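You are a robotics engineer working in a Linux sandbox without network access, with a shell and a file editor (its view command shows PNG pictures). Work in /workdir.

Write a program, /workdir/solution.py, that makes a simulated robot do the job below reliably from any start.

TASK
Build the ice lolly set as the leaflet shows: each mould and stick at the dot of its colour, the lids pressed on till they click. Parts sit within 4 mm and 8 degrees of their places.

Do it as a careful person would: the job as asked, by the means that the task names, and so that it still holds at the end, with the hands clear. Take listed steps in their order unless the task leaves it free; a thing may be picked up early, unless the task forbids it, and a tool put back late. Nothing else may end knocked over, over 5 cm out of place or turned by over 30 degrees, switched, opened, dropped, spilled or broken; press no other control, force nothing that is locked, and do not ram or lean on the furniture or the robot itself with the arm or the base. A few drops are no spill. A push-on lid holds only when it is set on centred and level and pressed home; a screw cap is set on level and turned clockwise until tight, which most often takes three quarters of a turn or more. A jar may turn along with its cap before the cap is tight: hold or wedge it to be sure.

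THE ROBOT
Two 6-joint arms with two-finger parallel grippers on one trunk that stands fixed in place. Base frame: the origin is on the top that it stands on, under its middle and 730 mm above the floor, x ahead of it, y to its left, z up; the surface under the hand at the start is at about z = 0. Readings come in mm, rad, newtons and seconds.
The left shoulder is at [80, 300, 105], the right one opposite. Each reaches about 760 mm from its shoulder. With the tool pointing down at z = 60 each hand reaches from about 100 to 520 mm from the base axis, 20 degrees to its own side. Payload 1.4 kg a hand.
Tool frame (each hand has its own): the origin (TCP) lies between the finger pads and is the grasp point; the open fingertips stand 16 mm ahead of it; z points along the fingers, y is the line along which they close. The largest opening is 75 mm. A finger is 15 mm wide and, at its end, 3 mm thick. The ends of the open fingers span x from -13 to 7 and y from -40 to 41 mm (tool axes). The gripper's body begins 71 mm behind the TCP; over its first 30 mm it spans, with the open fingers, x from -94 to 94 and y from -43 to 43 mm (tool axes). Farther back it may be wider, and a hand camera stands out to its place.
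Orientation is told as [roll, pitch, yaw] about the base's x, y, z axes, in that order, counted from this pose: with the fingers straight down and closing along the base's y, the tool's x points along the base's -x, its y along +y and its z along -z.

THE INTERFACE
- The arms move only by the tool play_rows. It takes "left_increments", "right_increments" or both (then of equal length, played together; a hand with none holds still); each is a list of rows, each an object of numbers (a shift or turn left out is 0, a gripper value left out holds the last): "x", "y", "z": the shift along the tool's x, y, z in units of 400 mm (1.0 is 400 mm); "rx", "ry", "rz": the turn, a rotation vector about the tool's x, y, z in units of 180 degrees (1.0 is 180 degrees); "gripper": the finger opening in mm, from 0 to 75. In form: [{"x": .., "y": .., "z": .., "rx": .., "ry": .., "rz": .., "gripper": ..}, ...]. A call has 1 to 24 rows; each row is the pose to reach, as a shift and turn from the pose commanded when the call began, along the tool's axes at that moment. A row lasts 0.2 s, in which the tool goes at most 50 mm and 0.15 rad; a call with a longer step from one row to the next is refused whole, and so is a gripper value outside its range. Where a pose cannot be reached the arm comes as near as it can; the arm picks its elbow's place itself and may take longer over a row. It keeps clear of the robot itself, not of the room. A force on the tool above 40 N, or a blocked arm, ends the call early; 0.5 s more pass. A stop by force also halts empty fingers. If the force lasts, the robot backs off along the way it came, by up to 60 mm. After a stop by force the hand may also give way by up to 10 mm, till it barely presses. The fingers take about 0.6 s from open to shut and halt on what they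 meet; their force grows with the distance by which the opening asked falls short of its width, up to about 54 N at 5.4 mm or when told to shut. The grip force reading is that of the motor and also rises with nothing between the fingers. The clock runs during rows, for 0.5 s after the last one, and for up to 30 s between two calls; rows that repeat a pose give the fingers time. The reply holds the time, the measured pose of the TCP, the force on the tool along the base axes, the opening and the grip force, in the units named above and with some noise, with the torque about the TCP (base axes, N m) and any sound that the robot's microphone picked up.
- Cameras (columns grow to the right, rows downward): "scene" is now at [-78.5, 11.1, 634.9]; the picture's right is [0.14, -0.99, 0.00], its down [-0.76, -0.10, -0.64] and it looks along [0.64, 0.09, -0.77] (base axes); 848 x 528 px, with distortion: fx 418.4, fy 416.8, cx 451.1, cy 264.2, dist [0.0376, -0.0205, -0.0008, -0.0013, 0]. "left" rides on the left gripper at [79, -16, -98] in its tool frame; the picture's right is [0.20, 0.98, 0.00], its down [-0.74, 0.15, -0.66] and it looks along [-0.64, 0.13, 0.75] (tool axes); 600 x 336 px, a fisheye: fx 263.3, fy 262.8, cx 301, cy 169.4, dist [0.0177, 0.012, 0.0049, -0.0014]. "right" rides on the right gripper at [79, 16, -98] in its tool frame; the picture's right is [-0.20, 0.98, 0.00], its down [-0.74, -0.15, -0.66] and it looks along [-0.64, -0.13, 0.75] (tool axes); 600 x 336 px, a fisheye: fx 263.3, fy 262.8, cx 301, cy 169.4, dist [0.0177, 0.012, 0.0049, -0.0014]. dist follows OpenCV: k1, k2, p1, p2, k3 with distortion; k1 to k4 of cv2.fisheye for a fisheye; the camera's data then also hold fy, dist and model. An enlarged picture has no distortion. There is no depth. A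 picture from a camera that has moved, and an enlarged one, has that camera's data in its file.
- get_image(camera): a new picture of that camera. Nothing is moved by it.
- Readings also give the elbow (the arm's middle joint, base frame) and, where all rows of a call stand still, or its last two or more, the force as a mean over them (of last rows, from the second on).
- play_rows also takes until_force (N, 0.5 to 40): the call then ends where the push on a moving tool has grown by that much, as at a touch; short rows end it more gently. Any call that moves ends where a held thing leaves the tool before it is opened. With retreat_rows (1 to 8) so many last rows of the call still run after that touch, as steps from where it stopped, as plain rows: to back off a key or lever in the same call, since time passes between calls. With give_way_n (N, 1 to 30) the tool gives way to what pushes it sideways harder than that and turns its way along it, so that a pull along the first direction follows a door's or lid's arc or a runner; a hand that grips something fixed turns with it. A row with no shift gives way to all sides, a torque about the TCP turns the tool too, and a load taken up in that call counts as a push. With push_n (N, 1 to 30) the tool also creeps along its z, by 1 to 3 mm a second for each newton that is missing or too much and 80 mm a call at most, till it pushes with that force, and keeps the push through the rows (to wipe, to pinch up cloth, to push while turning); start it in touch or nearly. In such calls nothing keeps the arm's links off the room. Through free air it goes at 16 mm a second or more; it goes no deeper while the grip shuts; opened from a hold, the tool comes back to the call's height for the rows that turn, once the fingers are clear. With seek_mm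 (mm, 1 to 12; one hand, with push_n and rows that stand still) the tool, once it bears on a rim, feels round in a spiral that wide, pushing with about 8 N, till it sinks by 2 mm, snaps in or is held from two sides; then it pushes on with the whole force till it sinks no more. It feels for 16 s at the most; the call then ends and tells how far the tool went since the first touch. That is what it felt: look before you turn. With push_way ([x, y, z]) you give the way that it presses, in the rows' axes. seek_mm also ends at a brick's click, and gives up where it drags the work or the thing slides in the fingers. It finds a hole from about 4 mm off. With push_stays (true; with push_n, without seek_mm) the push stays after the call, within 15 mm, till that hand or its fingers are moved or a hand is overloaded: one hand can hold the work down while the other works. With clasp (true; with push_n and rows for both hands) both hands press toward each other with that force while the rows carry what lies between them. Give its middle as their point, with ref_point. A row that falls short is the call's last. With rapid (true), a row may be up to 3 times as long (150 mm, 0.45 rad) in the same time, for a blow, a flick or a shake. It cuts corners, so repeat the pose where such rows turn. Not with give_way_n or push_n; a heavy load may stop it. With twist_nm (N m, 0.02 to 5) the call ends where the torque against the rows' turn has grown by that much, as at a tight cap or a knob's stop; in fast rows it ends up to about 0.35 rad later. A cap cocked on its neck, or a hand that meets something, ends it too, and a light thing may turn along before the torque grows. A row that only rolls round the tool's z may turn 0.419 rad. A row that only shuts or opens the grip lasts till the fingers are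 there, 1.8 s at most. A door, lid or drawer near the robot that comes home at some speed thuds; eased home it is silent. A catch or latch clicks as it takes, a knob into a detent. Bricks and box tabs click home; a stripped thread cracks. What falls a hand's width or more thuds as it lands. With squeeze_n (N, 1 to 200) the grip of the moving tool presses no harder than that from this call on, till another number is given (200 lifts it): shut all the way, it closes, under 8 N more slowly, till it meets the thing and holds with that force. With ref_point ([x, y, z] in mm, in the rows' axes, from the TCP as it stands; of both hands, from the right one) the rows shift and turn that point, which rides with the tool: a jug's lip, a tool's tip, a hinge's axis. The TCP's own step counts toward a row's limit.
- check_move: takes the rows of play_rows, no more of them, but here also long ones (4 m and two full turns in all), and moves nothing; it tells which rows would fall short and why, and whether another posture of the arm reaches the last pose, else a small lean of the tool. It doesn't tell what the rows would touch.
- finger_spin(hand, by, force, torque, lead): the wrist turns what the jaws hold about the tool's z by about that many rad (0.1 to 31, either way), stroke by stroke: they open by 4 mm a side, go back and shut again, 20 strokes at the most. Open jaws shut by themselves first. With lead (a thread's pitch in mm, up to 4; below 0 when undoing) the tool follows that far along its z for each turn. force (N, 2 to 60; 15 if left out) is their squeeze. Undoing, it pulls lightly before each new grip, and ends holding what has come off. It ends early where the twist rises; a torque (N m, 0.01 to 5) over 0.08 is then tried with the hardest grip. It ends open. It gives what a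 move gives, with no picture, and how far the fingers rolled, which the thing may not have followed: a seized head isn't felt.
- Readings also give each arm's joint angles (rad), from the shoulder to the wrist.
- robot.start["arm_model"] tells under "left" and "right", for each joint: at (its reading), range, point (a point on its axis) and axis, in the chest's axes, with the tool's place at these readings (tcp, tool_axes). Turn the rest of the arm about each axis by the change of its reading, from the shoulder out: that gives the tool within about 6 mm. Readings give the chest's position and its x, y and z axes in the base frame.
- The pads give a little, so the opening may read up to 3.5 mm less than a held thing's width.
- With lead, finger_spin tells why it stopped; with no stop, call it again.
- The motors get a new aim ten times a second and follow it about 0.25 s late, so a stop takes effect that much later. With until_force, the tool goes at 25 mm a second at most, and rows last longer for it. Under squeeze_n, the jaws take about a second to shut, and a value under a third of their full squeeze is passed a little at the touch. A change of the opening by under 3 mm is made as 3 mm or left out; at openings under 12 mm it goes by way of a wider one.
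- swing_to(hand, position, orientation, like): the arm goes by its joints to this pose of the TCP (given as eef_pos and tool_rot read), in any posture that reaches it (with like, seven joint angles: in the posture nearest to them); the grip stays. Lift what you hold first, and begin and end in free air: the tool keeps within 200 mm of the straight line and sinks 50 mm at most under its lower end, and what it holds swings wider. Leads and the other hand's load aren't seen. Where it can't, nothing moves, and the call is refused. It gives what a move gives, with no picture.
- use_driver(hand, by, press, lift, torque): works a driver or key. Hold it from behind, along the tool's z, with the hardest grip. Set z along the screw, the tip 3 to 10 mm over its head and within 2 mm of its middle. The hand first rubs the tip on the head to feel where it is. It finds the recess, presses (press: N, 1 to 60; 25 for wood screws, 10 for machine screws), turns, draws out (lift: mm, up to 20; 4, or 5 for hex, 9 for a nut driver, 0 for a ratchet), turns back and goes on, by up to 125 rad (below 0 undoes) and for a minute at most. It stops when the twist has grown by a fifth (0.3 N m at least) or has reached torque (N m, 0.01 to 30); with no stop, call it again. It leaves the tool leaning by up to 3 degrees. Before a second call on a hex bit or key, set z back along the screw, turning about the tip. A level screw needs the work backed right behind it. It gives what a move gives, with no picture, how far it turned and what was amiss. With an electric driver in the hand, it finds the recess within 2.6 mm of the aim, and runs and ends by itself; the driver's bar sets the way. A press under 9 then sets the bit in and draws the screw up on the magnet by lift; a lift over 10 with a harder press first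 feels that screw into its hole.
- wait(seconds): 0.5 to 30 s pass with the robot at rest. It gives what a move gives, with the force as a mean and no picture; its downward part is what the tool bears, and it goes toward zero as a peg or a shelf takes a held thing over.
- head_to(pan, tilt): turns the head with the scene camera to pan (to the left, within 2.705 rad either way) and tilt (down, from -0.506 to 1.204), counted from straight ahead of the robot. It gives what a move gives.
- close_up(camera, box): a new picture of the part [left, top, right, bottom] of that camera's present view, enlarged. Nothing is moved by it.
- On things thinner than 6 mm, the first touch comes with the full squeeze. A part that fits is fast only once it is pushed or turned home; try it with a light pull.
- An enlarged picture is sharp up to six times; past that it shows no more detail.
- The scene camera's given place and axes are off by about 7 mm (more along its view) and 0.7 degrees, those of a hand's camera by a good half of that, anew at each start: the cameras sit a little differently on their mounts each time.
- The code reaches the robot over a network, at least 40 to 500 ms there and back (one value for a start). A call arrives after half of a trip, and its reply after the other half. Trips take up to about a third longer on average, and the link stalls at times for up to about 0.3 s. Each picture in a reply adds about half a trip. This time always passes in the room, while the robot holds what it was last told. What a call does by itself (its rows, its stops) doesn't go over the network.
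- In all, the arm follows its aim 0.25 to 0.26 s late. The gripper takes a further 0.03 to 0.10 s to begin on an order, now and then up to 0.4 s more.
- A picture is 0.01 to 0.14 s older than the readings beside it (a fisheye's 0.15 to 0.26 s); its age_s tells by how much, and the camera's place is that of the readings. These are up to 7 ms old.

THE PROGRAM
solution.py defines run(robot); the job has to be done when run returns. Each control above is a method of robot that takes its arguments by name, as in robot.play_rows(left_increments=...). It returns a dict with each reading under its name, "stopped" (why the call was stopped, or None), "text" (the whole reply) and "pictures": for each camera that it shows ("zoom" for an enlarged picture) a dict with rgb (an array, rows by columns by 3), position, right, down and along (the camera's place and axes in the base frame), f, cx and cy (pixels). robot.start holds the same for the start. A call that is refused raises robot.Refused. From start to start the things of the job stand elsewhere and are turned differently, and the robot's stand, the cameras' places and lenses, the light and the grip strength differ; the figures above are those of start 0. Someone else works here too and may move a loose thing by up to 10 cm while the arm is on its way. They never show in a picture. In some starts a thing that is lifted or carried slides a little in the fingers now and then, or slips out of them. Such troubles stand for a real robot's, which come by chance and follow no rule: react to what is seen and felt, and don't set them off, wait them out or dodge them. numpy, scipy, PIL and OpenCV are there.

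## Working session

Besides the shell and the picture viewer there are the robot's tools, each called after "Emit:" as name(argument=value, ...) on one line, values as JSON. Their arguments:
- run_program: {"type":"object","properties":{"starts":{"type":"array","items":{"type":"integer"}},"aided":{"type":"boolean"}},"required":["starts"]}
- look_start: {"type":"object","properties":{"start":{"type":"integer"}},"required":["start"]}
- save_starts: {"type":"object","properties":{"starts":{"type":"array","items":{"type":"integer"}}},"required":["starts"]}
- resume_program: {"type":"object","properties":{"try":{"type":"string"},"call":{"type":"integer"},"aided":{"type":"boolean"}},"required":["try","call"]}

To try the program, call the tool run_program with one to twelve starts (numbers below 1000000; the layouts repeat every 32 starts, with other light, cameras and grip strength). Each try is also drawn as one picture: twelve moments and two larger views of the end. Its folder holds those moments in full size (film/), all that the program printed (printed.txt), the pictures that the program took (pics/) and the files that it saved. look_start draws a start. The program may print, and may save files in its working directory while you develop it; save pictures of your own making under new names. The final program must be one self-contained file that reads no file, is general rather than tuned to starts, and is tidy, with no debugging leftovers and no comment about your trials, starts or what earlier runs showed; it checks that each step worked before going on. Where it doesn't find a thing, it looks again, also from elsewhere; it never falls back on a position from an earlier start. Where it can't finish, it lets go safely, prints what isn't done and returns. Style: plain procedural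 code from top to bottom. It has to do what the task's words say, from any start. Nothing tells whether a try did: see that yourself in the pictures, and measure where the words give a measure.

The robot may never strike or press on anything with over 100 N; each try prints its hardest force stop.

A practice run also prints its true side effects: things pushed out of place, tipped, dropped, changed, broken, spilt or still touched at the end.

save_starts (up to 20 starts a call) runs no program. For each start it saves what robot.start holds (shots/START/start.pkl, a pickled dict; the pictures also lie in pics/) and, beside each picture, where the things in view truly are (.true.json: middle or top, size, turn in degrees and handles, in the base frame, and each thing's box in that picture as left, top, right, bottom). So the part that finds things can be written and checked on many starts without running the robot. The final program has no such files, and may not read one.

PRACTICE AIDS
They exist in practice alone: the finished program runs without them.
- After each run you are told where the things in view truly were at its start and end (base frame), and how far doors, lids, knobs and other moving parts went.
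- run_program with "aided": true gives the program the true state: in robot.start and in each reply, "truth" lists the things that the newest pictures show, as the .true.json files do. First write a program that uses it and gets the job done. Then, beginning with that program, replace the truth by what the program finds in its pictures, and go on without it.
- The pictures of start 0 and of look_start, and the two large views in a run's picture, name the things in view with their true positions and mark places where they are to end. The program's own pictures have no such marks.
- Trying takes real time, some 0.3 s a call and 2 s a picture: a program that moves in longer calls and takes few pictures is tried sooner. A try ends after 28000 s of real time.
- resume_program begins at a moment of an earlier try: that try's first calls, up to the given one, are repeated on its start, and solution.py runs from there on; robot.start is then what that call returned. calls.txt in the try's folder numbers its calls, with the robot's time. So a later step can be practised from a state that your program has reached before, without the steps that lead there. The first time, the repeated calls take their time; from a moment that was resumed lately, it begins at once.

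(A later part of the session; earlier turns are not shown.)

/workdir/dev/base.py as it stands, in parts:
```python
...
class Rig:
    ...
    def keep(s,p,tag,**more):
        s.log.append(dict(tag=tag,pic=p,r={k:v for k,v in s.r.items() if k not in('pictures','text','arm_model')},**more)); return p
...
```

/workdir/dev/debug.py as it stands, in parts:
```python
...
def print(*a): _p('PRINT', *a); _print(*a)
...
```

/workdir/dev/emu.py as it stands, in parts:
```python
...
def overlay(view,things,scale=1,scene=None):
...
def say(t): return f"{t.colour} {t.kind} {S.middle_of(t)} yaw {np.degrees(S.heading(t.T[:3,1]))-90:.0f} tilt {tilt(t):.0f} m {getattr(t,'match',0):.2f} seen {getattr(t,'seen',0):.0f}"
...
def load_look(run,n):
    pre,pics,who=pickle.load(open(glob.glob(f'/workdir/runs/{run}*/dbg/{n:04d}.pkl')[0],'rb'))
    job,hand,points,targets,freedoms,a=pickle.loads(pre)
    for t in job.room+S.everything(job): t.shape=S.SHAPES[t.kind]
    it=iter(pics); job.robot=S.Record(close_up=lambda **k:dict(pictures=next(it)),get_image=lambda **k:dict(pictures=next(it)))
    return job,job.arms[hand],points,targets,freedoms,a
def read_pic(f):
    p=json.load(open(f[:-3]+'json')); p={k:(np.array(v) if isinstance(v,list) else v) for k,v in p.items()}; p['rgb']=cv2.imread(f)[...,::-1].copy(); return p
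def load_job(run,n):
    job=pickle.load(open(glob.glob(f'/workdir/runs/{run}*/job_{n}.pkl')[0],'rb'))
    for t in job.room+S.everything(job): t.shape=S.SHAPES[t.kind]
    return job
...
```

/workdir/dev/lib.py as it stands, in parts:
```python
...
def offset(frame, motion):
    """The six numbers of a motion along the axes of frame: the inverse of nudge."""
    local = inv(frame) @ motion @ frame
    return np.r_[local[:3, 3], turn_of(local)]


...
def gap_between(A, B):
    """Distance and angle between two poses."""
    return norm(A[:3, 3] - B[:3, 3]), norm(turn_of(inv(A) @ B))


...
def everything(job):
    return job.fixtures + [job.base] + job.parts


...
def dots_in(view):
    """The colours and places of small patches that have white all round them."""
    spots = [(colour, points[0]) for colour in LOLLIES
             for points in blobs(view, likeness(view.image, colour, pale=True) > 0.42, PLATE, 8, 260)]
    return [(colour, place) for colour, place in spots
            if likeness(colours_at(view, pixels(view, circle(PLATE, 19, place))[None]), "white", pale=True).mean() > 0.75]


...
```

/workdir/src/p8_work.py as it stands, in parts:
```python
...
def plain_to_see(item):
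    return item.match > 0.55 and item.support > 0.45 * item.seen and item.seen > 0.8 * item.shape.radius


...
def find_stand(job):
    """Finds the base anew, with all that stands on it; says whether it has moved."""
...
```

View /workdir/runs/056_start148/film.png

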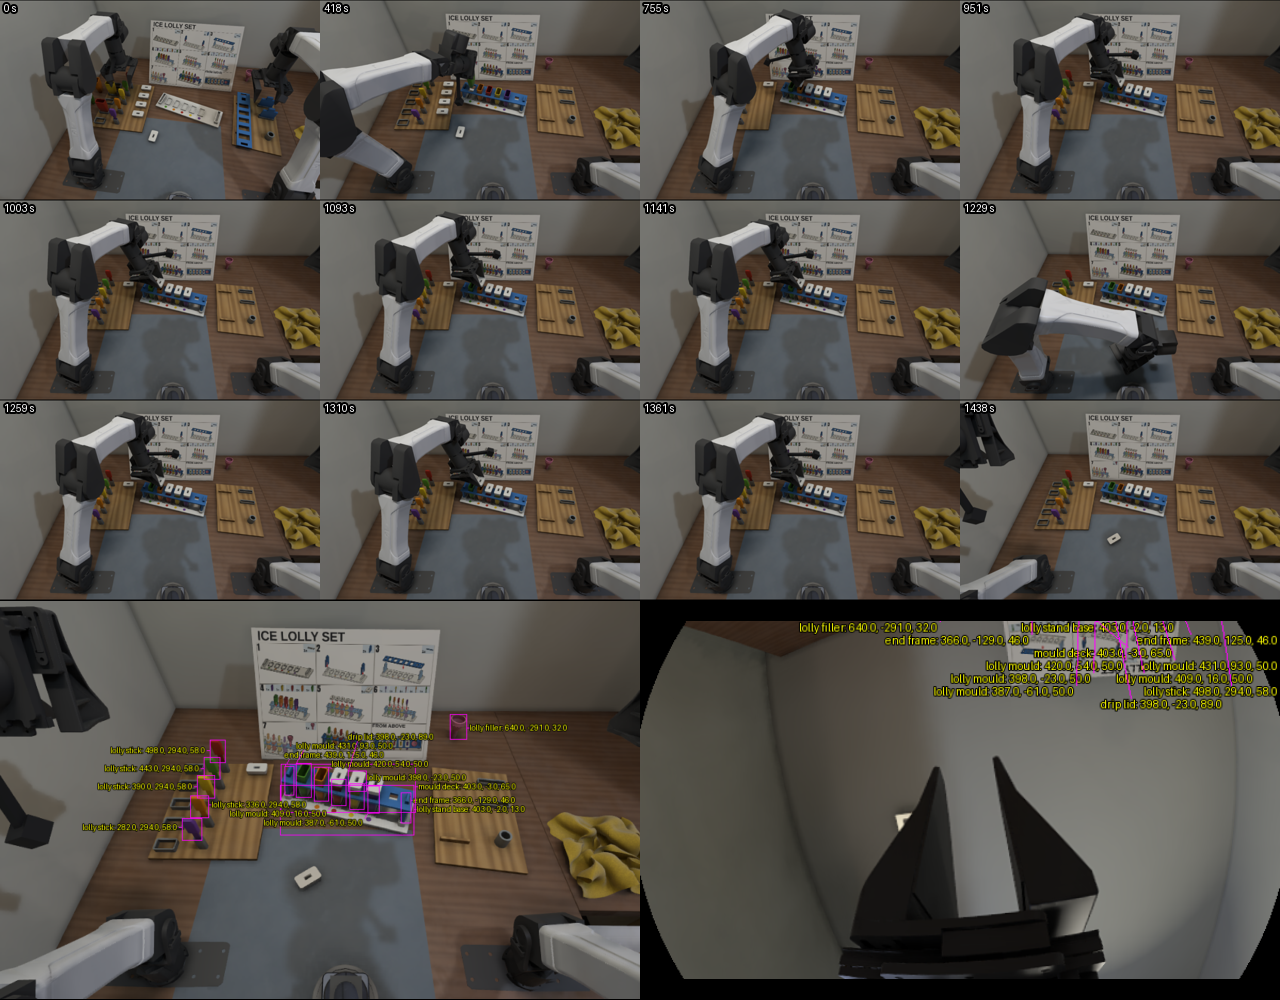

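```bash
cd /workdir; cat src/p4*.py; ls runs/056_start148/*.pkl | tr '\n' ' '; ls runs/056_start148/pics | sed -n 1,5p; sed -n 565,575p runs/056_start148/calls.txt | cut -c1-200
```

```text
# ---------------------------------------------------------------- pictures

# For each colour: the middle and half width of its hues, and its least and greatest saturation.
COLOURS = {"red": (4, 12, 0.58, 2), "orange": (28.5, 8.5, 0.68, 2), "yellow": (47, 9.5, 0.62, 2),
           "green": (97, 30, 0.42, 2), "purple": (275, 27, 0.33, 2), "blue": (215, 14, 0.38, 2),
           "pink": (337, 22, 0.22, 0.7)}
LOLLIES = ["purple", "yellow", "red", "orange", "green"]


def likeness(image, colour, pale=False):
    """For each pixel, from 0 to 1, how much it is of this colour; with pale, also where gloss washes it out."""
    hue, saturation, value = np.moveaxis(cv2.cvtColor(image, cv2.COLOR_RGB2HSV), -1, 0)
    if colour == "grey" or colour == "white" and pale:
        return np.clip((0.38 - saturation) / 0.15, 0, 1) * np.clip(value / 0.15 - 1, 0, 1)
    if colour == "white":
        return np.clip((0.28 - saturation) / 0.18, 0, 1) * np.clip(value - 0.05, 0, 1)
    middle, width, least, most = COLOURS[colour]
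    off = np.abs((hue - middle + 180) % 360 - 180)
    rich = saturation / (least + 0.15) if pale else (saturation - least) / 0.1 + 0.5
    return (np.clip((width - off) / (6 if pale else 3) + 0.5 + 0.3 * pale, 0, 1) * np.clip(rich, 0, 1)
            * np.clip((most - saturation) / 0.1 + 0.5, 0, 1) * np.clip((value - 0.03) / 0.05, 0, 1))


def project(view, points):
    """The pixels of points that are given in the camera's axes."""
    lens, k = view.lens, view.lens.get("dist")
    if lens.get("model") == "fisheye":
        out = np.hypot(points[..., 0], points[..., 1]) + 1e-9
        angle = np.minimum(np.arctan2(out, points[..., 2]), 1.8)
        scale = angle * np.polyval(np.r_[k[::-1], 1], angle ** 2) / out
        x, y = points[..., 0] * scale, points[..., 1] * scale
    else:
        depth = np.maximum(points[..., 2], 1.0)
        x, y = points[..., 0] / depth, points[..., 1] / depth
        if k is not None:
            r2 = np.minimum(x * x + y * y, 2.5)
            scale = 1 + k[0] * r2 + k[1] * r2 ** 2 + k[4] * r2 ** 3
            x, y = (x * scale + 2 * k[2] * x * y + k[3] * (r2 + 2 * x * x),
                    y * scale + 2 * k[3] * x * y + k[2] * (r2 + 2 * y * y))
    return np.stack([lens["f"] * x + lens["cx"], lens.get("fy", lens["f"]) * y + lens["cy"]], -1)


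def pixels(view, points):
    return project(view, carry(inv(view.T), points))


def in_picture(view, uv, border=4):
    rows, columns = view.image.shape[:2]
    return (uv >= border).all(-1) & (uv[..., 0] < columns - border) & (uv[..., 1] < rows - border)


def colours_at(view, uv):
    uv = uv.astype(np.float32)
    return cv2.remap(view.image, uv[..., 0], uv[..., 1], cv2.INTER_LINEAR, borderMode=cv2.BORDER_REPLICATE)


def sight_line(view, uv):
    """The direction in which the camera sees a pixel, or each of many."""
    flat = np.zeros(np.shape(uv))
    for _ in range(8):
        angle = norm(flat, axis=-1, keepdims=True) * (view.lens.get("model") == "fisheye")
        ray = np.concatenate([flat * np.sinc(angle / np.pi), np.cos(angle)], -1)
        flat = flat + (uv - project(view, ray)) / view.lens["f"]
    return unit(ray) @ view.T[:3, :3].T


def at_height(view, uv, z):
    ray = sight_line(view, uv)
    return view.T[:3, 3] + ray * (z - view.T[2, 3]) / np.minimum(ray[..., 2:], -0.05)


def pixels_per_mm(view, point):
    return view.lens["f"] / norm(point - view.T[:3, 3])


def new_view(job, camera, picture):
    """A picture with its colour cast taken out, and where its camera truly was."""
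    image = cv2.GaussianBlur(picture["rgb"].astype(np.float32), (0, 0), 0.8)
    if camera not in job.white:
        darkest = image.min(2)
        job.white[camera] = image[darkest > np.percentile(darkest, 97)].mean(0)
    view = Record(camera=camera, lens={k: v for k, v in picture.items() if k != "rgb"}, image=image / job.white[camera])
    if camera == "scene":
        view.T = job.scene_T = camera_pose(picture) @ job.scene_mount
    else:
        arm = job.arms[camera]
        note_tool(arm, camera_pose(picture) @ inv(arm.told_mount))
        view.T = arm.T @ arm.mount
    view.robot = [part for arm in job.arms.values() for part in parts_now(arm)[:3 if arm.hand == camera else 6]]
    job.lenses.setdefault(camera, view)
    return view


def wide_view(job, camera):
    return new_view(job, camera, job.robot.get_image(camera=camera)["pictures"][camera])


def close_view(job, camera, points, border=6):
    """An enlarged picture of the part of the camera's view that holds these points."""
    whole = job.lenses[camera]
    T = job.scene_T if camera == "scene" else job.arms[camera].T @ job.arms[camera].mount
    uv = project(whole, carry(inv(T), points))
    size = np.array(whole.image.shape[1::-1])
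    low, high = np.clip(uv.min(0) - border, 0, size), np.clip(uv.max(0) + border, 0, size)
    half = np.maximum((high - low) / 2, size / 11 if camera == "scene" else 36)
    middle = np.clip((low + high) / 2, half, size - half)
    box = [int(round(v)) for v in (*(middle - half), *(middle + half))]
    return new_view(job, camera, job.robot.close_up(camera=camera, box=box)["pictures"]["zoom"])


# ---------------------------------------------------------------- fitting shapes to pictures

def behind(view, points, things, slack=0.3):
    """Which points (in the camera's axes) lie behind one of the things."""
    out = np.zeros(len(points), bool)
    far = norm(points, axis=1)
    rays = (points / far[:, None]).astype(np.float32)
    to_camera = inv(view.T)
    for item in things:
        M = to_camera @ item.T
        middle = carry(M, item.shape.middle)
        along = rays @ middle
        near = np.flatnonzero(~out & (middle @ middle - along ** 2 < item.shape.radius ** 2)
                              & (far > along - item.shape.radius))
        if len(near):
            a, b, c = np.moveaxis(carry(M, item.shape.faces), 1, 0)
            planes = np.array([np.cross(a, b), np.cross(b, c), np.cross(c, a)])
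            volume = (planes[0] * c).sum(1)
            facing = volume < -1e-6
            sides = rays[near] @ planes[:, facing].transpose(0, 2, 1).astype(np.float32)
            inside = (sides <= 0).all(0) & (sides.sum(0) * (far[near, None] - slack) < volume[facing])
            out[near] = inside.any(1)
    return out


def edge_points(view, item, scene, spacing):
    """Points along the edges of the item that this view shows, with their normals in the picture.

    At a border (1) the item's colour ends along the normal, or begins (-1).
    """
    M = inv(view.T) @ item.T
    edges = item.shape.edges
    start, end = carry(M, edges[:, 0]), carry(M, edges[:, 1])
    left, right = edges[:, 2] @ M[:3, :3].T, edges[:, 3] @ M[:3, :3].T
    left_seen, right_seen = (left * start).sum(1) < 0, (right * start).sum(1) < 0
    convex = (np.cross(left, right) * (end - start)).sum(1) > -1e-6
    outline = (left_seen != right_seen) & convex
    crease = left_seen & right_seen & ((left * right).sum(1) < 0.8)
    shown = np.where(left_seen[:, None], left, right)
    upper = shown @ view.T[2, :3] > 0.3
    if item.kind == "lid":     # the far edge of a side seen at a glance is easily taken for its near one
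        outline &= upper | ((shown * unit(start)).sum(1) < -0.28)
    length = np.minimum(norm(project(view, end) - project(view, start), axis=1), 1500)
    count = np.where((outline | crease) & (start[:, 2] > 15) & (end[:, 2] > 15), length / spacing + 0.6, 0).astype(int)
    k = np.repeat(np.arange(len(edges)), count)
    share = (np.arange(len(k)) - np.repeat(np.cumsum(count) - count, count) + 0.5) / count[k]
    points = start[k] + (end - start)[k] * share[:, None]
    keep = in_picture(view, project(view, points)) & (carry(inv(M), points)[:, 2] > item.sunk)
    points, k = points[keep], k[keep]
    keep = ~behind(view, points + 0.05 * (left + right)[k], [item] + [s for s in scene if s is not item] + view.robot)
    points, k = points[keep], k[keep]
    uv = project(view, points)
    way = unit(end - start)[k] * np.where(left_seen[k], 1, -1)[:, None]
    along = unit(project(view, points + 0.01 * way) - uv)
    normal = np.stack([-along[:, 1], along[:, 0]], 1)
    slope = np.stack([((project(view, points + 0.01 * axis) - uv) * normal).sum(1) for axis in (X, Y, Z)], 1) / 0.01
    beyond = 20 * (points + 2.5 * slope / (slope ** 2).sum(1, keepdims=True))
    alike = behind(view, beyond, [item] + [s for s in scene if s.colour == item.colour == "blue" and s is not item])
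    outline, lighter = outline[k] & ~alike, np.where(crease[k], (right - left)[k] @ view.T[2, :3], 0)
    border = outline * 1.0
    if item.colour == "white":     # only its upper faces look white
        border = border * upper[k] - np.sign(lighter) * (np.abs(lighter) > 0.7) * convex[k]
    return Record(points=carry(view.T, points), uv=uv, along=along, normal=normal, slope=slope @ view.T[:3, :3].T,
                  outline=outline, lighter=lighter, border=border)


def seek_edges(view, found, colour, reach, rough):
    """For each edge point: how far along its normal the picture shows that edge, and how surely."""
    steps = np.arange(-int(2.5 * reach) - 6, int(2.5 * reach) + 7)
    across = found.uv[:, None] + steps[:, None] * found.normal[:, None]
    line = sum(colours_at(view, across + side * found.along[:, None]) for side in (-1.5, 0, 1.5)) / 3
    white = colour == "white"
    own = likeness(line, colour, pale=not (white and rough))
    inner, outer = (own[:, :-6] + own[:, 1:-5]) / 2, (own[:, 6:] + own[:, 5:-1]) / 2
    ending = (inner - outer) * found.border[:, None]
    if rough:
        change = np.maximum(ending, 0) + 0.3 * (own[:, 2:-4] - own[:, 4:-2]) * found.border[:, None]
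        sure = np.clip(2.5 * ending - 0.3, 0, 1)
    else:
        step = line[:, 4:-2] - line[:, 2:-4]
        change = norm(step, axis=2)
        wrong_way = step.sum(2) * found.lighter[:, None] * (np.abs(found.lighter[:, None]) > 0.25) < 0
        within = np.minimum(inner, outer) * np.where(wrong_way, 0.3 if white else 0.2, 0.7)
        bounding = inner * (1 - 0.45 * outer) if white else np.clip(0.28 + 1.5 * (inner - outer), 0, 1)
        fitting = np.where(found.outline[:, None], bounding, within)
        sure = fitting * np.clip(change / (norm(line[:, 3:-3], axis=2) + 0.15) / 0.07 - 0.25, 0, 1)
    before, here, after = change[:, :-2], change[:, 1:-1], change[:, 2:]
    place = steps[4:-4] + np.clip(0.5 * (before - after) / np.minimum(before - 2 * here + after, -1e-9), -1, 1)
    sure = sure[:, 1:-1] * ((here > before) & (here >= after))
    best = (sure * np.sqrt(np.abs(here)) * np.exp(-0.5 * (place / reach) ** 2)).argmax(1)
    rows = np.arange(len(best))
    return place[rows, best], sure[rows, best]


def freedom(members, frame, doubt):
    """Things and views that may move as one, along the axes of frame, by about doubt."""
    return Record(members=members, frame=frame.copy(), doubt=np.array(doubt, float), moved=np.zeros(6))


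def fit(views, targets, freedoms, scene, reaches=(3, 2, 1.2, 0.7, 0.4, 0.3), rough=()):
    """Moves the freedoms' members till the targets' edges lie on those of the views.

    Each round looks as far as its reach (mm); the rough rounds come first and go by colour alone.
    Each target gets the length of its outline in view (seen), the share of it that was found (match),
    and the length of all its edges found less that of the outline missed (support).
    """
    # Besides, the outlines in each view may all lie a little too far in or out.
    weight = np.concatenate([f.doubt for f in freedoms] + [np.full(len(views), 0.4)]) ** -2
    for number, reach in enumerate(tuple(rough) + tuple(reaches)):
        rows, tally = [(np.zeros((0, len(weight))),) + (np.zeros(0),) * 5], []
        for view in views:
            for item in targets:
                scale = pixels_per_mm(view, middle_of(item))
                spacing = np.clip(scale * item.shape.radius / 16, 3, 9) * (1.5 if number < len(rough) else 1)
                found = edge_points(view, item, scene, spacing)
                if len(found.uv) < 4:
                    continue
                window = np.clip(reach * scale, 1.0, 60)
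                miss, sure = seek_edges(view, found, item.colour, window, number < len(rough))
                slopes = []
                for f in freedoms:
                    sign = any(m is item for m in f.members) - any(m is view for m in f.members)
                    lever = np.cross(found.points - f.frame[:3, 3], found.slope)
                    slopes += [sign * found.slope @ f.frame[:3, :3], sign * lever @ f.frame[:3, :3]]
                slopes += [found.border[:, None] * (other is view) for other in views]
                noise = (0.4 ** 2 + (0.08 * scale) ** 2 + (0.4 * window) ** 2) * 20 / spacing
                rows.append((np.hstack(slopes), miss, sure, *np.outer([noise, window, 0.8 + 0.3 * scale], miss * 0 + 1)))
                tally.append((item, found.outline | (found.border != 0), spacing / scale))
        slopes, miss, sure, noise, window, tolerance = (np.concatenate(column) for column in zip(*rows))
        moved, step = np.concatenate([f.moved for f in freedoms] + [np.zeros(len(views))]), np.zeros(len(weight))
        for _ in range(5):
            trust = sure / noise / (1 + ((miss - slopes @ step) / window) ** 2) ** 2
            knowledge = slopes.T @ (slopes * trust[:, None])
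            step = np.linalg.solve(knowledge + np.diag(weight), slopes.T @ (trust * miss) - weight * moved)
        for k, f in enumerate(freedoms):
            f.moved = f.moved + step[6 * k:6 * k + 6]
            motion = nudge(f.frame, step[6 * k:6 * k + 6])
            f.frame = motion @ f.frame
            for member in f.members:
                member.T = motion @ member.T
    hit, first = (np.abs(miss - slopes @ step) < tolerance) * np.clip(5 * sure - 0.75, 0, 1), 0
    for item in targets:
        item.match = item.seen = item.support = 0.0
    for item, outline, length in tally:
        own, first = hit[first:first + len(outline)], first + len(outline)
        item.match += length * (outline * own).sum()
        item.seen += length * outline.sum()
        item.support += length * (own.sum() - (outline * (1 - own)).sum())
    for item in targets:
        item.match /= max(item.seen, 10)


runs/056_start148/job_1036.pkl runs/056_start148/job_1080.pkl runs/056_start148/job_1122.pkl runs/056_start148/job_1164.pkl runs/056_start148/job_117.pkl runs/056_start148/job_147.pkl runs/056_start148/job_183.pkl runs/056_start148/job_219.pkl runs/056_start148/job_254.pkl runs/056_start148/job_292.pkl runs/056_start148/job_327.pkl runs/056_start148/job_369.pkl runs/056_start148/job_406.pkl runs/056_start148/job_496.pkl runs/056_start148/job_554.pkl runs/056_start148/job_602.pkl runs/056_start148/job_644.pkl runs/056_start148/job_689.pkl runs/056_start148/job_731.pkl runs/056_start148/job_772.pkl runs/056_start148/job_814.pkl runs/056_start148/job_82.pkl runs/056_start148/job_860.pkl runs/056_start148/job_907.pkl runs/056_start148/job_948.pkl runs/056_start148/job_995.pkl runs/056_start148/looks.pkl 000_left.json
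000_left.png
000_right.json
000_right.png
000_scene.json
565 678.1 s play_rows
566 680.1 s play_rows
567 680.4 s close_up
568 680.6 s close_up
569 687.6 s play_rows
570 687.8 s get_image
571 688.2 s close_up
572 690.1 s wait
573 690.3 s close_up
574 690.6 s close_up
575 691.8 s play_rows
```

```bash
cd /workdir; cat src/p5*.py
```

```text
# ---------------------------------------------------------------- finding things

WANTED = ({"blue": ["deck", "frame", "frame"]} | {colour: ["mould", "stick"] for colour in LOLLIES}
          | {"pink": ["filler"], "white": ["lid"] * 5})


def loose_parts(job):
    return [item for item in job.parts if item.seat is None]


def forget(job, item):
    job.parts = [other for other in job.parts if other is not item]


def everything(job):
    return job.fixtures + [job.base] + job.parts


def outlines(view, item):
    """The convex pieces of the item's silhouette."""
    lumps = [carry(inv(view.T) @ item.T, lump) for lump in item.shape.lumps]
    return [cv2.convexHull(project(view, lump).astype(np.float32))[:, 0] for lump in lumps if lump[:, 2].min() > 10]


def painted(pieces, size, scale=1.0, corner=0):
    canvas = np.zeros(size, np.uint8)
    for piece in pieces:
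        cv2.fillConvexPoly(canvas, np.int32(16 * np.clip((piece + 0.5) * scale - 0.5 - corner, -9999, 9999)), 1, shift=4)
    return canvas


def covered(view, things, size, scale=1.0):
    return painted([piece for item in things for piece in outlines(view, item)], size, scale)


def evidence(view, colour, known, place, grain=1.6):
    """A map with pixels of about grain mm: 1 where the colour shows and no known thing explains it,
    -1 where it does not show, 0 where something may hide it. Also the map's scale."""
    scale = min(1.0, 1 / (grain * pixels_per_mm(view, place)))
    image = cv2.resize(view.image, None, fx=scale, fy=scale, interpolation=cv2.INTER_AREA)
    own = likeness(image, colour)
    if colour == "white":
        window = np.ones((int(45 * scale * pixels_per_mm(view, place)) | 1,) * 2)
        own = np.clip((own - np.maximum(cv2.morphologyEx(own, cv2.MORPH_OPEN, window), 0.4)) / 0.25, 0, 1)
    hidden = covered(view, [item for item in known if item.colour] + view.robot, own.shape, scale)
    alike = [item for item in known if item.colour == colour] + view.robot * (colour == "white")
    explained = cv2.dilate(covered(view, alike, own.shape, scale), np.ones((3, 3)))
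    other = np.max([likeness(image, name) for name in COLOURS if name != colour], 0)
    against = (1 - own) * (1 - np.maximum(0.9 * hidden, 0.6 * other))
    return ((own - against) * (1 - explained)).astype(np.float32), scale


def blobs(view, mask, height, least, most=np.inf):
    """The mask's patches of a fitting area (mm2), the largest first: each as its middle and corners at this height."""
    _, _, stats, middles = cv2.connectedComponentsWithStats(mask.astype(np.uint8))
    found = []
    for (left, top, width, rows, area), middle in zip(stats[1:], middles[1:]):
        if area >= 4:
            points = at_height(view, np.vstack([middle, (left, top) + np.mgrid[:2, :2].reshape(2, 4).T * (width, rows)]), height)
            found.append((area / pixels_per_mm(view, points[0]) ** 2, points))
    return [points for area, points in sorted(found, key=lambda pair: -pair[0]) if least < area < most]


def dots_in(view):
    """The colours and places of small patches that have white all round them."""
    spots = [(colour, points[0]) for colour in LOLLIES
             for points in blobs(view, likeness(view.image, colour, pale=True) > 0.42, PLATE, 8, 260)]
    return [(colour, place) for colour, place in spots
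            if likeness(colours_at(view, pixels(view, circle(PLATE, 19, place))[None]), "white", pale=True).mean() > 0.75]


def row_of_dots(view):
    """The colours and places of five dots in an even row, or None."""
    spots = dots_in(view)
    places = np.array([place for _, place in spots]).reshape(-1, 3)
    rows = []
    for first, last in zip(*np.nonzero(np.abs(norm(places[:, None] - places, axis=2) - 160) < 35)):
        gaps = norm(np.linspace(places[first], places[last], 5)[:, None] - places, axis=2)
        colours = [spots[k][0] for k in gaps.argmin(1)]
        if len(set(colours)) == 5 and gaps.min(1).max() < 5:
            rows.append((gaps.min(1).max(), colours, places[gaps.argmin(1)]))
    return min(rows, key=lambda row: row[0])[1:] if rows else None


def base_under(places):
    """The pose of the base whose dots, from the first seat to the last, lie at these places."""
    T = pose(places.mean(0), Z * heading(places[-1] - places[0]))
    return T @ pose((-np.mean(SEATS), -DOT_ROW, -PLATE))


def dots_on(base, colours):
    return [thing("dot", colour, base.T @ pose((x, DOT_ROW, PLATE + 0.1))) for colour, x in zip(colours, SEATS)]


def base_by_dots(job, view):
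    """The pose of the base by three or more of its dots, or None."""
    spots = [(job.dots.index(colour), place) for colour, place in dots_in(view)]
    trials = []
    for a, first in spots:
        for b, last in spots:
            if b - a >= 2 and abs(norm(last - first) / (SEATS[b] - SEATS[a]) - 1) < 0.25:
                row = first + np.outer(np.arange(5) - a, last - first) / (b - a)
                found = {k for k, place in spots if norm(row[k] - place) < 4}
                distance, angle = gap_between(base_under(row), job.base.T)
                if len(found) >= 3 and distance < 150 and angle < 1:
                    trials.append((len(found) - distance / 100, base_under(row)))
    return max(trials, key=lambda trial: trial[0])[1] if trials else None


def find_base(job):
    """Finds the base and the order of its dots; as it lies level on the table, it puts the scene camera right."""
    wide = wide_view(job, "scene")
    found = row_of_dots(wide)
    if found is None:
        return False
    view = close_view(job, "scene", carry(base_under(found[1]), square(0, 345, 170, (-20, DOT_ROW))))
    told, trials = view.T, []
    for way in (1, -1):
        base, view.T = thing("base", "white", base_under(found[1][::way])), told
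        marks = dots_on(base, found[0][::way])
        fit([view], [base] + marks, [freedom([base] + marks, base.T, spread(20, 0.01, 0.002, 3)),
                                     freedom([view], told, spread(5, 6, 0.5, 0.5))], [], (3, 2, 1.5, 1, 0.7, 0.4, 0.3))
        trials.append((base.support, found[0][::way], base, view.T))
    _, job.dots, job.base, job.scene_T = max(trials, key=lambda trial: trial[0])
    job.scene_mount = job.scene_mount @ inv(told) @ job.scene_T
    return job.base.match > 0.4


def find_room(job, view):
    """The walls and the leaflet, from the line along which the table's wood ends."""
    hue, saturation, _ = np.moveaxis(cv2.cvtColor(view.image, cv2.COLOR_RGB2HSV), -1, 0)
    wood = ((np.abs(hue - 25) < 22) & (saturation > 0.24)).astype(np.uint8)
    wood = cv2.morphologyEx(wood, cv2.MORPH_OPEN, np.ones((9, 5)))
    columns = np.flatnonzero(wood.any(0))
    rows = wood.argmax(0)[columns]
    free = covered(view, view.robot, wood.shape)[rows, columns] == 0
    feet = at_height(view, np.c_[columns, rows - 0.5][free], 0)
    feet = rest = feet[norm(feet, axis=1) < 1100]
    ways = spin(Z, np.arange(-120, 120, 0.25) * DEG)[:, :3, 0]
    while len(rest) > 40:
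        votes = np.array([np.bincount((np.clip(rest @ way, 0, 1200) / 3).astype(int), minlength=401) for way in ways])
        votes = (votes[:, 1:] + votes[:, :-1])[:, 100:]
        k, step = np.unravel_index(votes.argmax(), votes.shape)
        if votes.max() < 30:
            break
        beyond = rest @ ways[k] - 3 * (step + 101)
        line, rest = rest[np.abs(beyond) <= 3.01], rest[np.abs(beyond) > 12]
        T = pose(line.mean(0), Z * heading(ways[k]))
        if (carry(inv(T), feet)[:, 0] > 60).sum() < 25:
            job.room.append(thing("wall", T=T))
        else:
            middle = np.percentile(carry(inv(T), line)[:, 1], (3, 97)).mean()
            leaflet = thing("leaflet", "white", T @ pose(Y * middle, Y * 30 * DEG))
            fit([view], [leaflet], [freedom([leaflet], T, (2, 30, 1, 0.003, 0.1, 0.01))], [], (4, 2), (25, 15, 8))
            if leaflet.match > 0.3:
                job.fixtures.append(leaflet)


def bring_down(view, item, level):
    """Slides the item along the camera's line of sight till it stands at this level."""
    ray = unit(middle_of(item) - view.T[:3, 3])
    item.T = pose(ray * (level - corners_of(item)[:, 2].min()) / min(ray[2], -0.3)) @ item.T


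def level_under(job, item):
    """The height of the table, or of the tray, under the item."""
    for tray in job.fixtures:
        off = carry(inv(tray.T), middle_of(item)) - tray.shape.middle
        if tray.kind.endswith("tray") and (np.abs(off) < tray.shape.half)[:2].all():
            return tray.T[2, 3] if tray.kind.startswith(item.kind) else TRAY
    return 0


def lean_of(item):
    """The turn that would bring the item to the nearest of the ways in which it can rest."""
    ups = np.array([(rest @ same)[2, :3] for rest in KINDS[item.kind].rests for same in KINDS[item.kind].same])
    return np.cross(item.T[:3, :3] @ ups[(ups @ item.T[2, :3]).argmax()], Z)


def levelled(item):
    return nudge(pose(middle_of(item)), np.r_[0, 0, 0, lean_of(item)]) @ item.T


def put_at_rest(job, item):
    """A loose part that very nearly rests in one of its usual ways is taken to do so exactly."""
    if norm(lean_of(item)) < 7 * DEG and abs(corners_of(item)[:, 2].min() - level_under(job, item)) < 5:
        item.T = levelled(item)
        item.T = raised(item.T, level_under(job, item) - corners_of(item)[:, 2].min())


def put_on_its_level(job, view, item):
    """Sets an item that lies low on a tray if the line of sight meets one, else on the table."""
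    if corners_of(item)[:, 2].min() < 34:
        bring_down(view, item, TRAY)
        bring_down(view, item, level_under(job, item))
        put_at_rest(job, item)


def in_holder(item):
    return item.kind == "stick" and item.T[2, 2] > 0.95 and item.T[2, 3] < 3 * TRAY


def stick_trays(job):
    return [item for item in job.fixtures if item.kind == "stick tray"]


def find_stick_tray(job):
    """Finds this tray by its grey holders, which the sticks lead to, and squares the sticks to it; says whether it could."""
    sticks = sorted(filter(in_holder, loose_parts(job)), key=lambda stick: stick.T[0, 3])
    before = stick_trays(job)
    starts, scene = [tray.T for tray in before], [item for item in everything(job) if item.kind != "stick tray"]
    if sticks:
        first, last = middle_of(sticks[0]), middle_of(sticks[-1])
        along = last - first if len(sticks) > 1 else sticks[0].T[:3, 0] * sticks[0].T[0, 0]
        starts += list(pose((*first[:2], TRAY), Z * heading(along)) @ slide(X, HOLDER_PITCH * np.arange(len(sticks) - 3, 3)))
    if not starts:
        return False
    trials = [thing("stick tray", "grey", T) for T in starts]
    view = close_view(job, "scene", np.vstack([corners_of(tray) for tray in trials]))
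    for tray in trials:
        fit([view], [tray], [freedom([tray], tray.T, spread(8, 0.01, 0.002, 4))], scene, (4, 3, 2, 1.2, 0.7, 0.4), (8, 5))
    tray = max(trials, key=lambda tray: tray.support - gap_between(tray.T, starts[0])[0])
    if plain_to_see(tray) or not before:
        job.fixtures = [item for item in job.fixtures if item.kind != "stick tray"] + [tray]
        for stick in sticks:
            stick.T = tray.T @ slide(X, HOLDER_PITCH * round(carry(inv(tray.T), middle_of(stick))[0] / HOLDER_PITCH))
    return plain_to_see(tray)


def find_trays(job, view):
    """Puts the trays where the things on them show them to be, and these things on their level."""
    for item in job.parts:
        if in_holder(item):
            bring_down(view, item, TRAY)
        if item.kind == "deck":
            bring_down(view, item, RAILS)
            yaw = (heading(item.T[:3, 0]) + np.pi / 2) % np.pi - np.pi / 2
            job.fixtures.append(thing("deck tray", T=pose((*middle_of(item)[:2], RAILS), Z * yaw)))
    find_stick_tray(job)
    for item in job.parts:
        put_on_its_level(job, view, item)


def resting(kind, colour, rest, yaw, place):
    """A thing that rests this way on a level face, its middle above this place."""
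    item = thing(kind, colour, spin(Z, yaw) @ rest)
    item.T = pose(place - (*middle_of(item)[:2], corners_of(item)[:, 2].min())) @ item.T
    item.sunk = KINDS[kind].sunk if rest[2, 2] > 0.999 else -1
    return item


def guesses(view, colour, kinds, known, place, floor, leans):
    """Things of these kinds that might rest or lean near the place, each where its silhouette explains most."""
    weights, scale = evidence(view, colour, known, place)
    weights = np.pad(weights, 30)
    found = []
    for kind in kinds:
        for rest in [lean @ rest for lean in leans for rest in KINDS[kind].rests]:
            trials = []
            for yaw in np.linspace(0, 2 * np.pi, 96 if kind == "deck" else 24, endpoint=False):
                item = resting(kind, colour, rest, yaw, Z * floor)
                height = middle_of(item)[2]
                item.T = pose(at_height(view, pixels(view, place), height) - Z * height) @ item.T
                pieces = outlines(view, item)
                if not pieces:
                    continue
                corner = np.floor(np.vstack(pieces).min(0) * scale) - 1
                size = np.int32(np.vstack(pieces).max(0) * scale - corner)[::-1] + 2
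                if (size > weights.shape).any():
                    continue
                scores = cv2.matchTemplate(weights, np.float32(painted(pieces, size, scale, corner)), cv2.TM_CCORR)
                _, score, _, best = cv2.minMaxLoc(scores)
                moved = pixels(view, middle_of(item)) + (best - corner - 30) / scale
                item.T = pose(at_height(view, moved, height) - middle_of(item)) @ item.T
                trials.append((score, item))
            trials.sort(key=lambda trial: -trial[0])
            for score, item in trials:
                if not any(alike_poses(kind, item.T, other.T, 12, 22 * DEG) for _, other in found if other.kind == kind):
                    found.append((score, item))
    found.sort(key=lambda trial: -trial[0])
    return [item for score, item in found[:8] if score > max(0.7 * found[0][0], 25)]


def alike_poses(kind, A, B, distance, angle):
    """Whether a thing of this kind would look much the same at both poses."""
    middle, same = SHAPES[kind].middle, np.array(KINDS[kind].same)
    cosine = (np.einsum("ab,kab->k", (inv(B) @ A)[:3, :3], same[:, :3, :3]).max() - 1) / 2
    return norm(carry(A, middle) - carry(B, middle)) < distance and cosine > np.cos(angle)


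def nearest_pose(item, T):
    """Of the poses in which the item looks as at T, the one that is least turned from its own."""
    return min(T @ KINDS[item.kind].same, key=lambda other: gap_between(other, item.T)[1])


def play_of(item, shift, rise, tilt, yaw):
    return freedom([item], pose(middle_of(item)), spread(shift, rise, tilt, yaw))


def colour_share(view, item, scene):
    """How much of the item's body shows its colour, where the view shows enough of it to tell."""
    points = carry(inv(view.T), balls_of(item)[item.shape.balls[:, 2] > item.sunk, :3])
    uv = project(view, points)
    uv = uv[in_picture(view, uv) & ~behind(view, points, [other for other in scene + view.robot if other is not item])]
    return likeness(colours_at(view, uv[None]), item.colour, pale=True).mean() if len(uv) > len(points) / 2 else 0.9


def check_side(views, item, scene):
    """A lid looks much the same from both sides: turns it over where that fits clearly better."""
    if item.kind == "lid":
        other = thing("lid", "white", item.T @ pose(Z * 21, X * np.pi))
        fit(views, [other], [play_of(other, 2, 2, 4, 4)], [s for s in scene if s is not item], (2, 1.2, 0.7, 0.4, 0.3))
        if other.support > 1.1 * abs(item.support):
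            item.T, item.match, item.seen, item.support = other.T, other.match, other.seen, other.support


def surely_seen(item):
    return item.match > 0.83 or item.support > 6 * item.shape.radius


def identify(job, view, colour, kinds, place, surely=False):
    """The thing of one of these kinds that the view shows near the place, or None. Most likely it rests level."""
    known, found = everything(job), []
    leans = [spin(axis, angle * DEG) for axis in (X, Y) for angle in (-16, 16)]
    for floor, ways, tilt in [(5, [UPRIGHT], 3), (5, leans, 15), (60, [UPRIGHT], 20)][:1 if surely else 3]:
        trials = guesses(view, colour, kinds, known, place, floor, ways)
        for item in trials:
            fit([view], [item], [play_of(item, 15, 8 + tilt, tilt, 12)], known, (2, 1.2, 0.7, 0.4), (8, 5, 3))
        for best in sorted(trials, key=lambda item: -item.support)[:2]:
            level = thing(best.kind, colour, levelled(best))
            level.sunk = best.sunk
            fit([view], [level], [play_of(level, 6, 6, 1, 5)], known, (3, 2, 1.2, 0.7, 0.4))
            found += [item for item in (best, level) if (surely_seen(item) if surely else item.match > 0.65)
                      and item.seen > 1.8 * item.shape.radius and corners_of(item)[:, 2].min() > -20]
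        if not trials or any(surely_seen(item) or tilt > 10 for item in found):
            break
    return max(found, default=None, key=lambda item: item.support * colour_share(view, item, known) ** 4
               * (1.25 if norm(lean_of(item)) < 5 * DEG else 1))


def missing(job, colour):
    kinds = list(WANTED[colour])
    for item in job.parts:
        if item.colour == colour:
            kinds.remove(item.kind)
    return kinds


def forget_the_gone(job):
    """Forgets each loose part whose colour no longer shows where it lay."""
    view = wide_view(job, "scene")
    for item in loose_parts(job):
        if colour_share(view, item, everything(job)) < 0.3:
            forget(job, item)


def on_table(job, place):
    """Whether the place is within the arms' reach and this side of the walls and the leaflet."""
    solid = [item for item in job.room + job.fixtures if item.kind in ("wall", "leaflet")]
    return norm(np.abs(place[:2]) - (60, 300)) < 750 and clearance(np.r_[place, 0][None], solid) > -25


def survey(job, camera):
    """Looks for the parts that are not yet known: first for the plain ones, as these hide others."""
    wide, zooms = wide_view(job, camera), []
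    middle = at_height(wide, np.array(wide.image.shape[1::-1]) / 2, 0)
    for surely, colour in product((True, False, False), WANTED):
        tried = []
        while missing(job, colour):
            weights, _ = evidence(wide, colour, everything(job), middle, grain=0.01)
            patches = [points for points in blobs(wide, weights > 0.3, 25, 90, 30000) if on_table(job, points[0])
                       and all(norm(points[0] - place) > 10 for place in tried)]
            if not patches or len(tried) > 5:
                break
            place = patches[0][0]
            around = patches[0][1:] + 22 * unit(patches[0][1:] - place)
            view = next((zoom for zoom in zooms if in_picture(zoom, pixels(zoom, around)).all()), None)
            if view is None:
                view = close_view(job, camera, around)
                zooms.append(view)
            item = identify(job, view, colour, sorted(set(missing(job, colour))), place, surely)
            if item is None:
                tried.append(place)
            else:
                check_side([view], item, everything(job))
                put_on_its_level(job, view, item)
                job.parts.append(item)
```

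```bash
cd /workdir; ls runs/056_start148/pics | wc -l; ls runs/056_start148/pics | sed -n 330,345p; cat > dev/f1.py <<'P'
from emu import *
run=sys.argv[1]; job=load_job(run,int(sys.argv[2])); n=int(sys.argv[3])
d=glob.glob(f'/workdir/runs/{run}*')[0]
calls=[l.split() for l in open(d+'/calls.txt')]
fs=sorted(glob.glob(d+'/pics/*.png')); print(len(fs),fs[:5],fs[-3:])
P
cd dev; python3 f1.py 056_start148 554 570
```

```text
1054
140_zoom.png
143_zoom.json
143_zoom.png
144_zoom.json
144_zoom.png
151_zoom.json
151_zoom.png
152_zoom.json
152_zoom.png
155_scene.json
155_scene.png
156_zoom.json
156_zoom.png
157_zoom.json
157_zoom.png
158_zoom.json
527 ['/workdir/runs/056_start148/pics/000_left.png', '/workdir/runs/056_start148/pics/000_right.png', '/workdir/runs/056_start148/pics/000_scene.png', '/workdir/runs/056_start148/pics/006_scene.png', '/workdir/runs/056_start148/pics/007_zoom.png'] ['/workdir/runs/056_start148/pics/992_zoom.png', '/workdir/runs/056_start148/pics/997_zoom.png', '/workdir/runs/056_start148/pics/998_zoom.png']
```

```bash
cd /workdir; cat > dev/f1.py <<'P'
from emu import *
run=sys.argv[1]; d=glob.glob(f'/workdir/runs/{run}*')[0]
n=int(sys.argv[3]); job=load_job(run,int(sys.argv[2]))
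# arms as at the next look
later=sorted(f for f in glob.glob(d+'/dbg/*.pkl') if int(f[-8:-4])>n)[0]
j2,*_=load_look(run,int(later[-8:-4])); job=j2
pics=iter([read_pic(f'{d}/pics/{n:03d}_scene.png'),read_pic(f'{d}/pics/{n+1:03d}_zoom.png')])
job.robot=S.Record(get_image=lambda **k:dict(pictures={'scene':next(pics)}),close_up=lambda **k:dict(pictures={'zoom':next(pics)}))
old=S.fit; keep=[]
def fit(views,marks,*a,**k):
    T0=job.base.T; old(views,marks,*a,**k); keep.append((views,marks)); print('moved',S.offset(T0,job.base.T@np.linalg.inv(T0)))
    for m in marks: print(say(m),'support',round(m.support),S.plain_to_see(m))
S.fit=fit
ob=S.base_by_dots
def bd(job,v):
    print('dots',S.dots_in(v)); T=ob(job,v); print(None if T is None else S.gap_between(T,job.base.T)); return T
S.base_by_dots=bd
try: print(S.find_stand(job))
except S.Stuck as e: print(e)
views,marks=keep[0]
cv2.imwrite('/workdir/tmp/a.png',overlay(views[0],marks,1.5,S.everything(job)))
P
cd dev; python3 f1.py 056_start148 554 570;  python3 f1.py 056_start148 554 576
```

```text
Traceback (most recent call last):
  File "/workdir/dev/f1.py", line 7, in <module>
    pics=iter([read_pic(f'{d}/pics/{n:03d}_scene.png'),read_pic(f'{d}/pics/{n+1:03d}_zoom.png')])
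               ~~~~~~~~^^^^^^^^^^^^^^^^^^^^^^^^^^^^^^^
  File "/workdir/dev/emu.py", line 43, in read_pic
    p=json.load(open(f[:-3]+'json')); p={k:(np.array(v) if isinstance(v,list) else v) for k,v in p.items()}; p['rgb']=cv2.imread(f)[...,::-1].copy(); return p
                ~~~~^^^^^^^^^^^^^^^
FileNotFoundError: [Errno 2] No such file or directory: '/workdir/runs/056_start148/pics/570_scene.json'
Traceback (most recent call last):
  File "/workdir/dev/f1.py", line 7, in <module>
    pics=iter([read_pic(f'{d}/pics/{n:03d}_scene.png'),read_pic(f'{d}/pics/{n+1:03d}_zoom.png')])
               ~~~~~~~~^^^^^^^^^^^^^^^^^^^^^^^^^^^^^^^
  File "/workdir/dev/emu.py", line 43, in read_pic
    p=json.load(open(f[:-3]+'json')); p={k:(np.array(v) if isinstance(v,list) else v) for k,v in p.items()}; p['rgb']=cv2.imread(f)[...,::-1].copy(); return p
                ~~~~^^^^^^^^^^^^^^^
FileNotFoundError: [Errno 2] No such file or directory: '/workdir/runs/056_start148/pics/576_scene.json'
```

View /workdir/tmp/a.png

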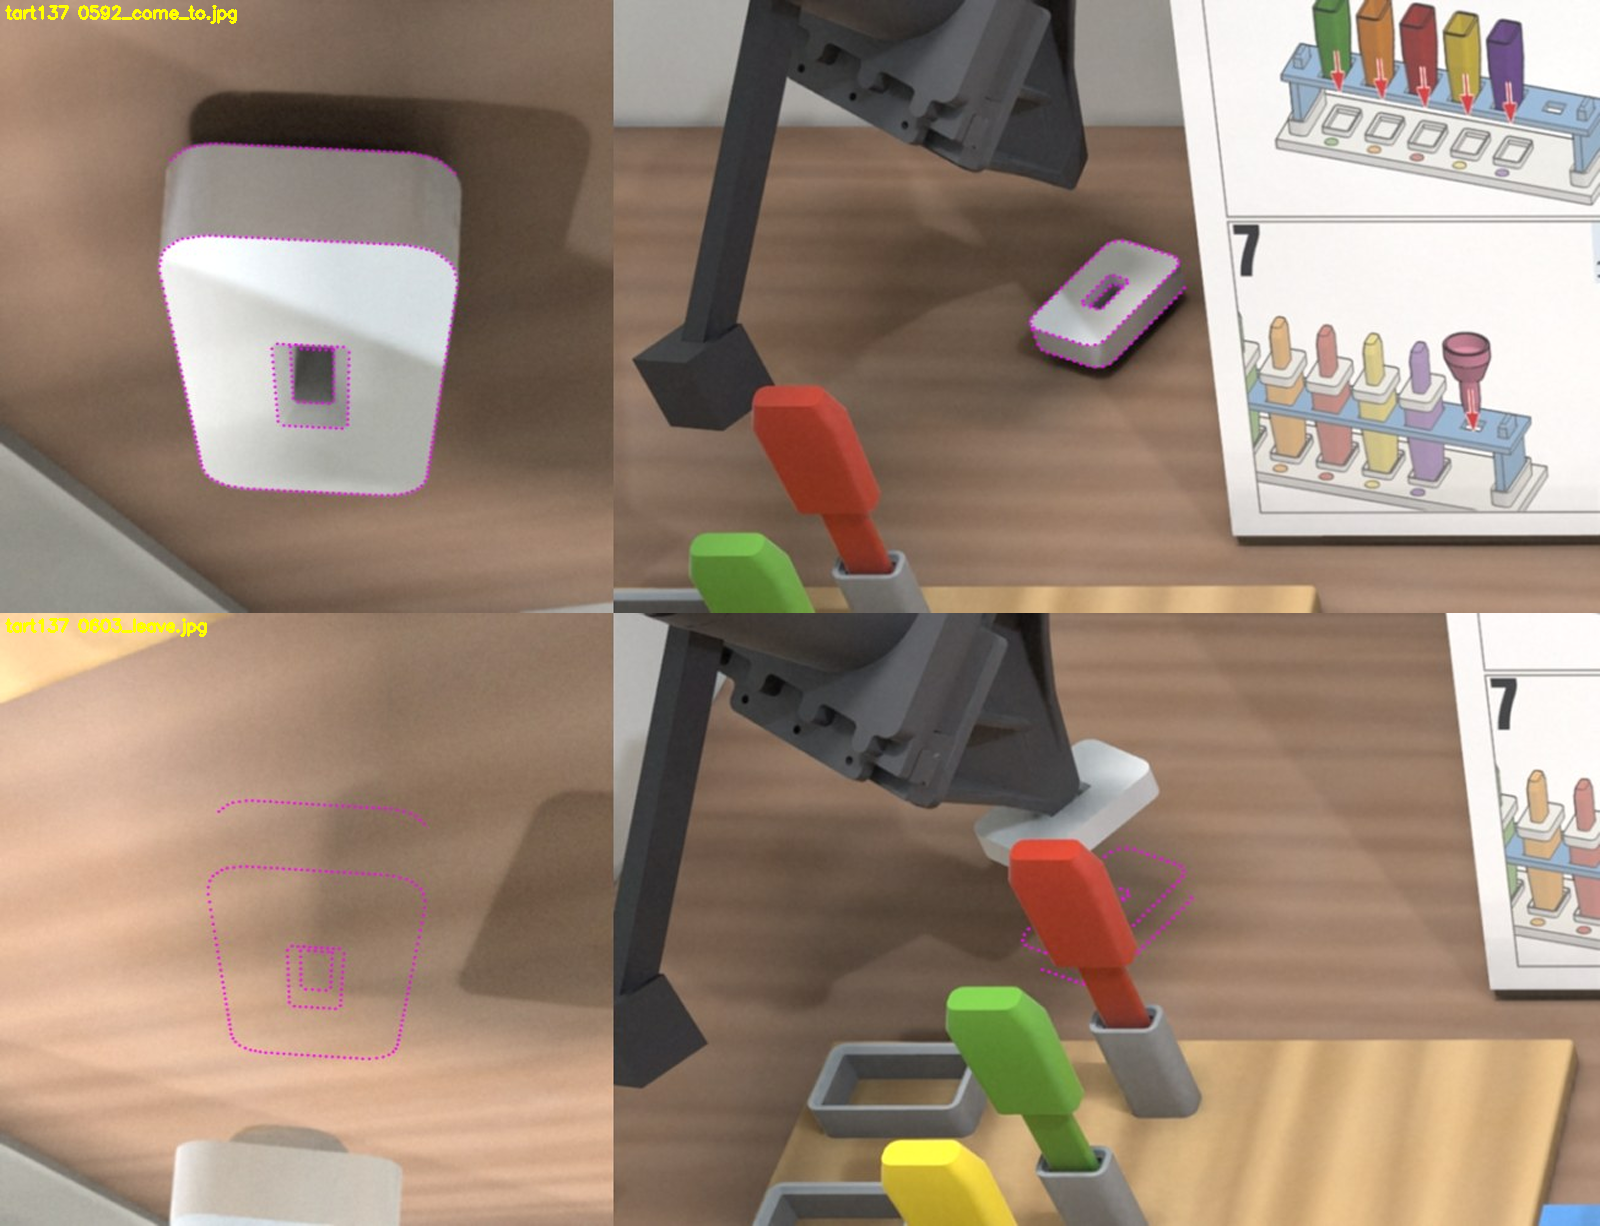

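```bash
cd /workdir; ls runs/056_start148/pics | grep png | grep "^5[5-9]" | tr '\n' ' '; ls runs/056_start148/dbg | grep "^05[5-9]" | tr '\n' ' '
```

```text
550_zoom.png 551_zoom.png 552_zoom.png 556_zoom.png 557_zoom.png 569_zoom.png 570_zoom.png 575_zoom.png 576_zoom.png 591_zoom.png 592_zoom.png 593_scene.png 594_zoom.png 597_zoom.png 598_zoom.png 0554.pkl 0554_place.jpg 0560.pkl 0560_come_to.jpg 0568.pkl 0568_see_held.jpg 0574.pkl 0574_see_held.jpg 0580.pkl 0580_see_held.jpg 0586.pkl 0586_see_held.jpg 0592.pkl 0592_see_held.jpg 
```

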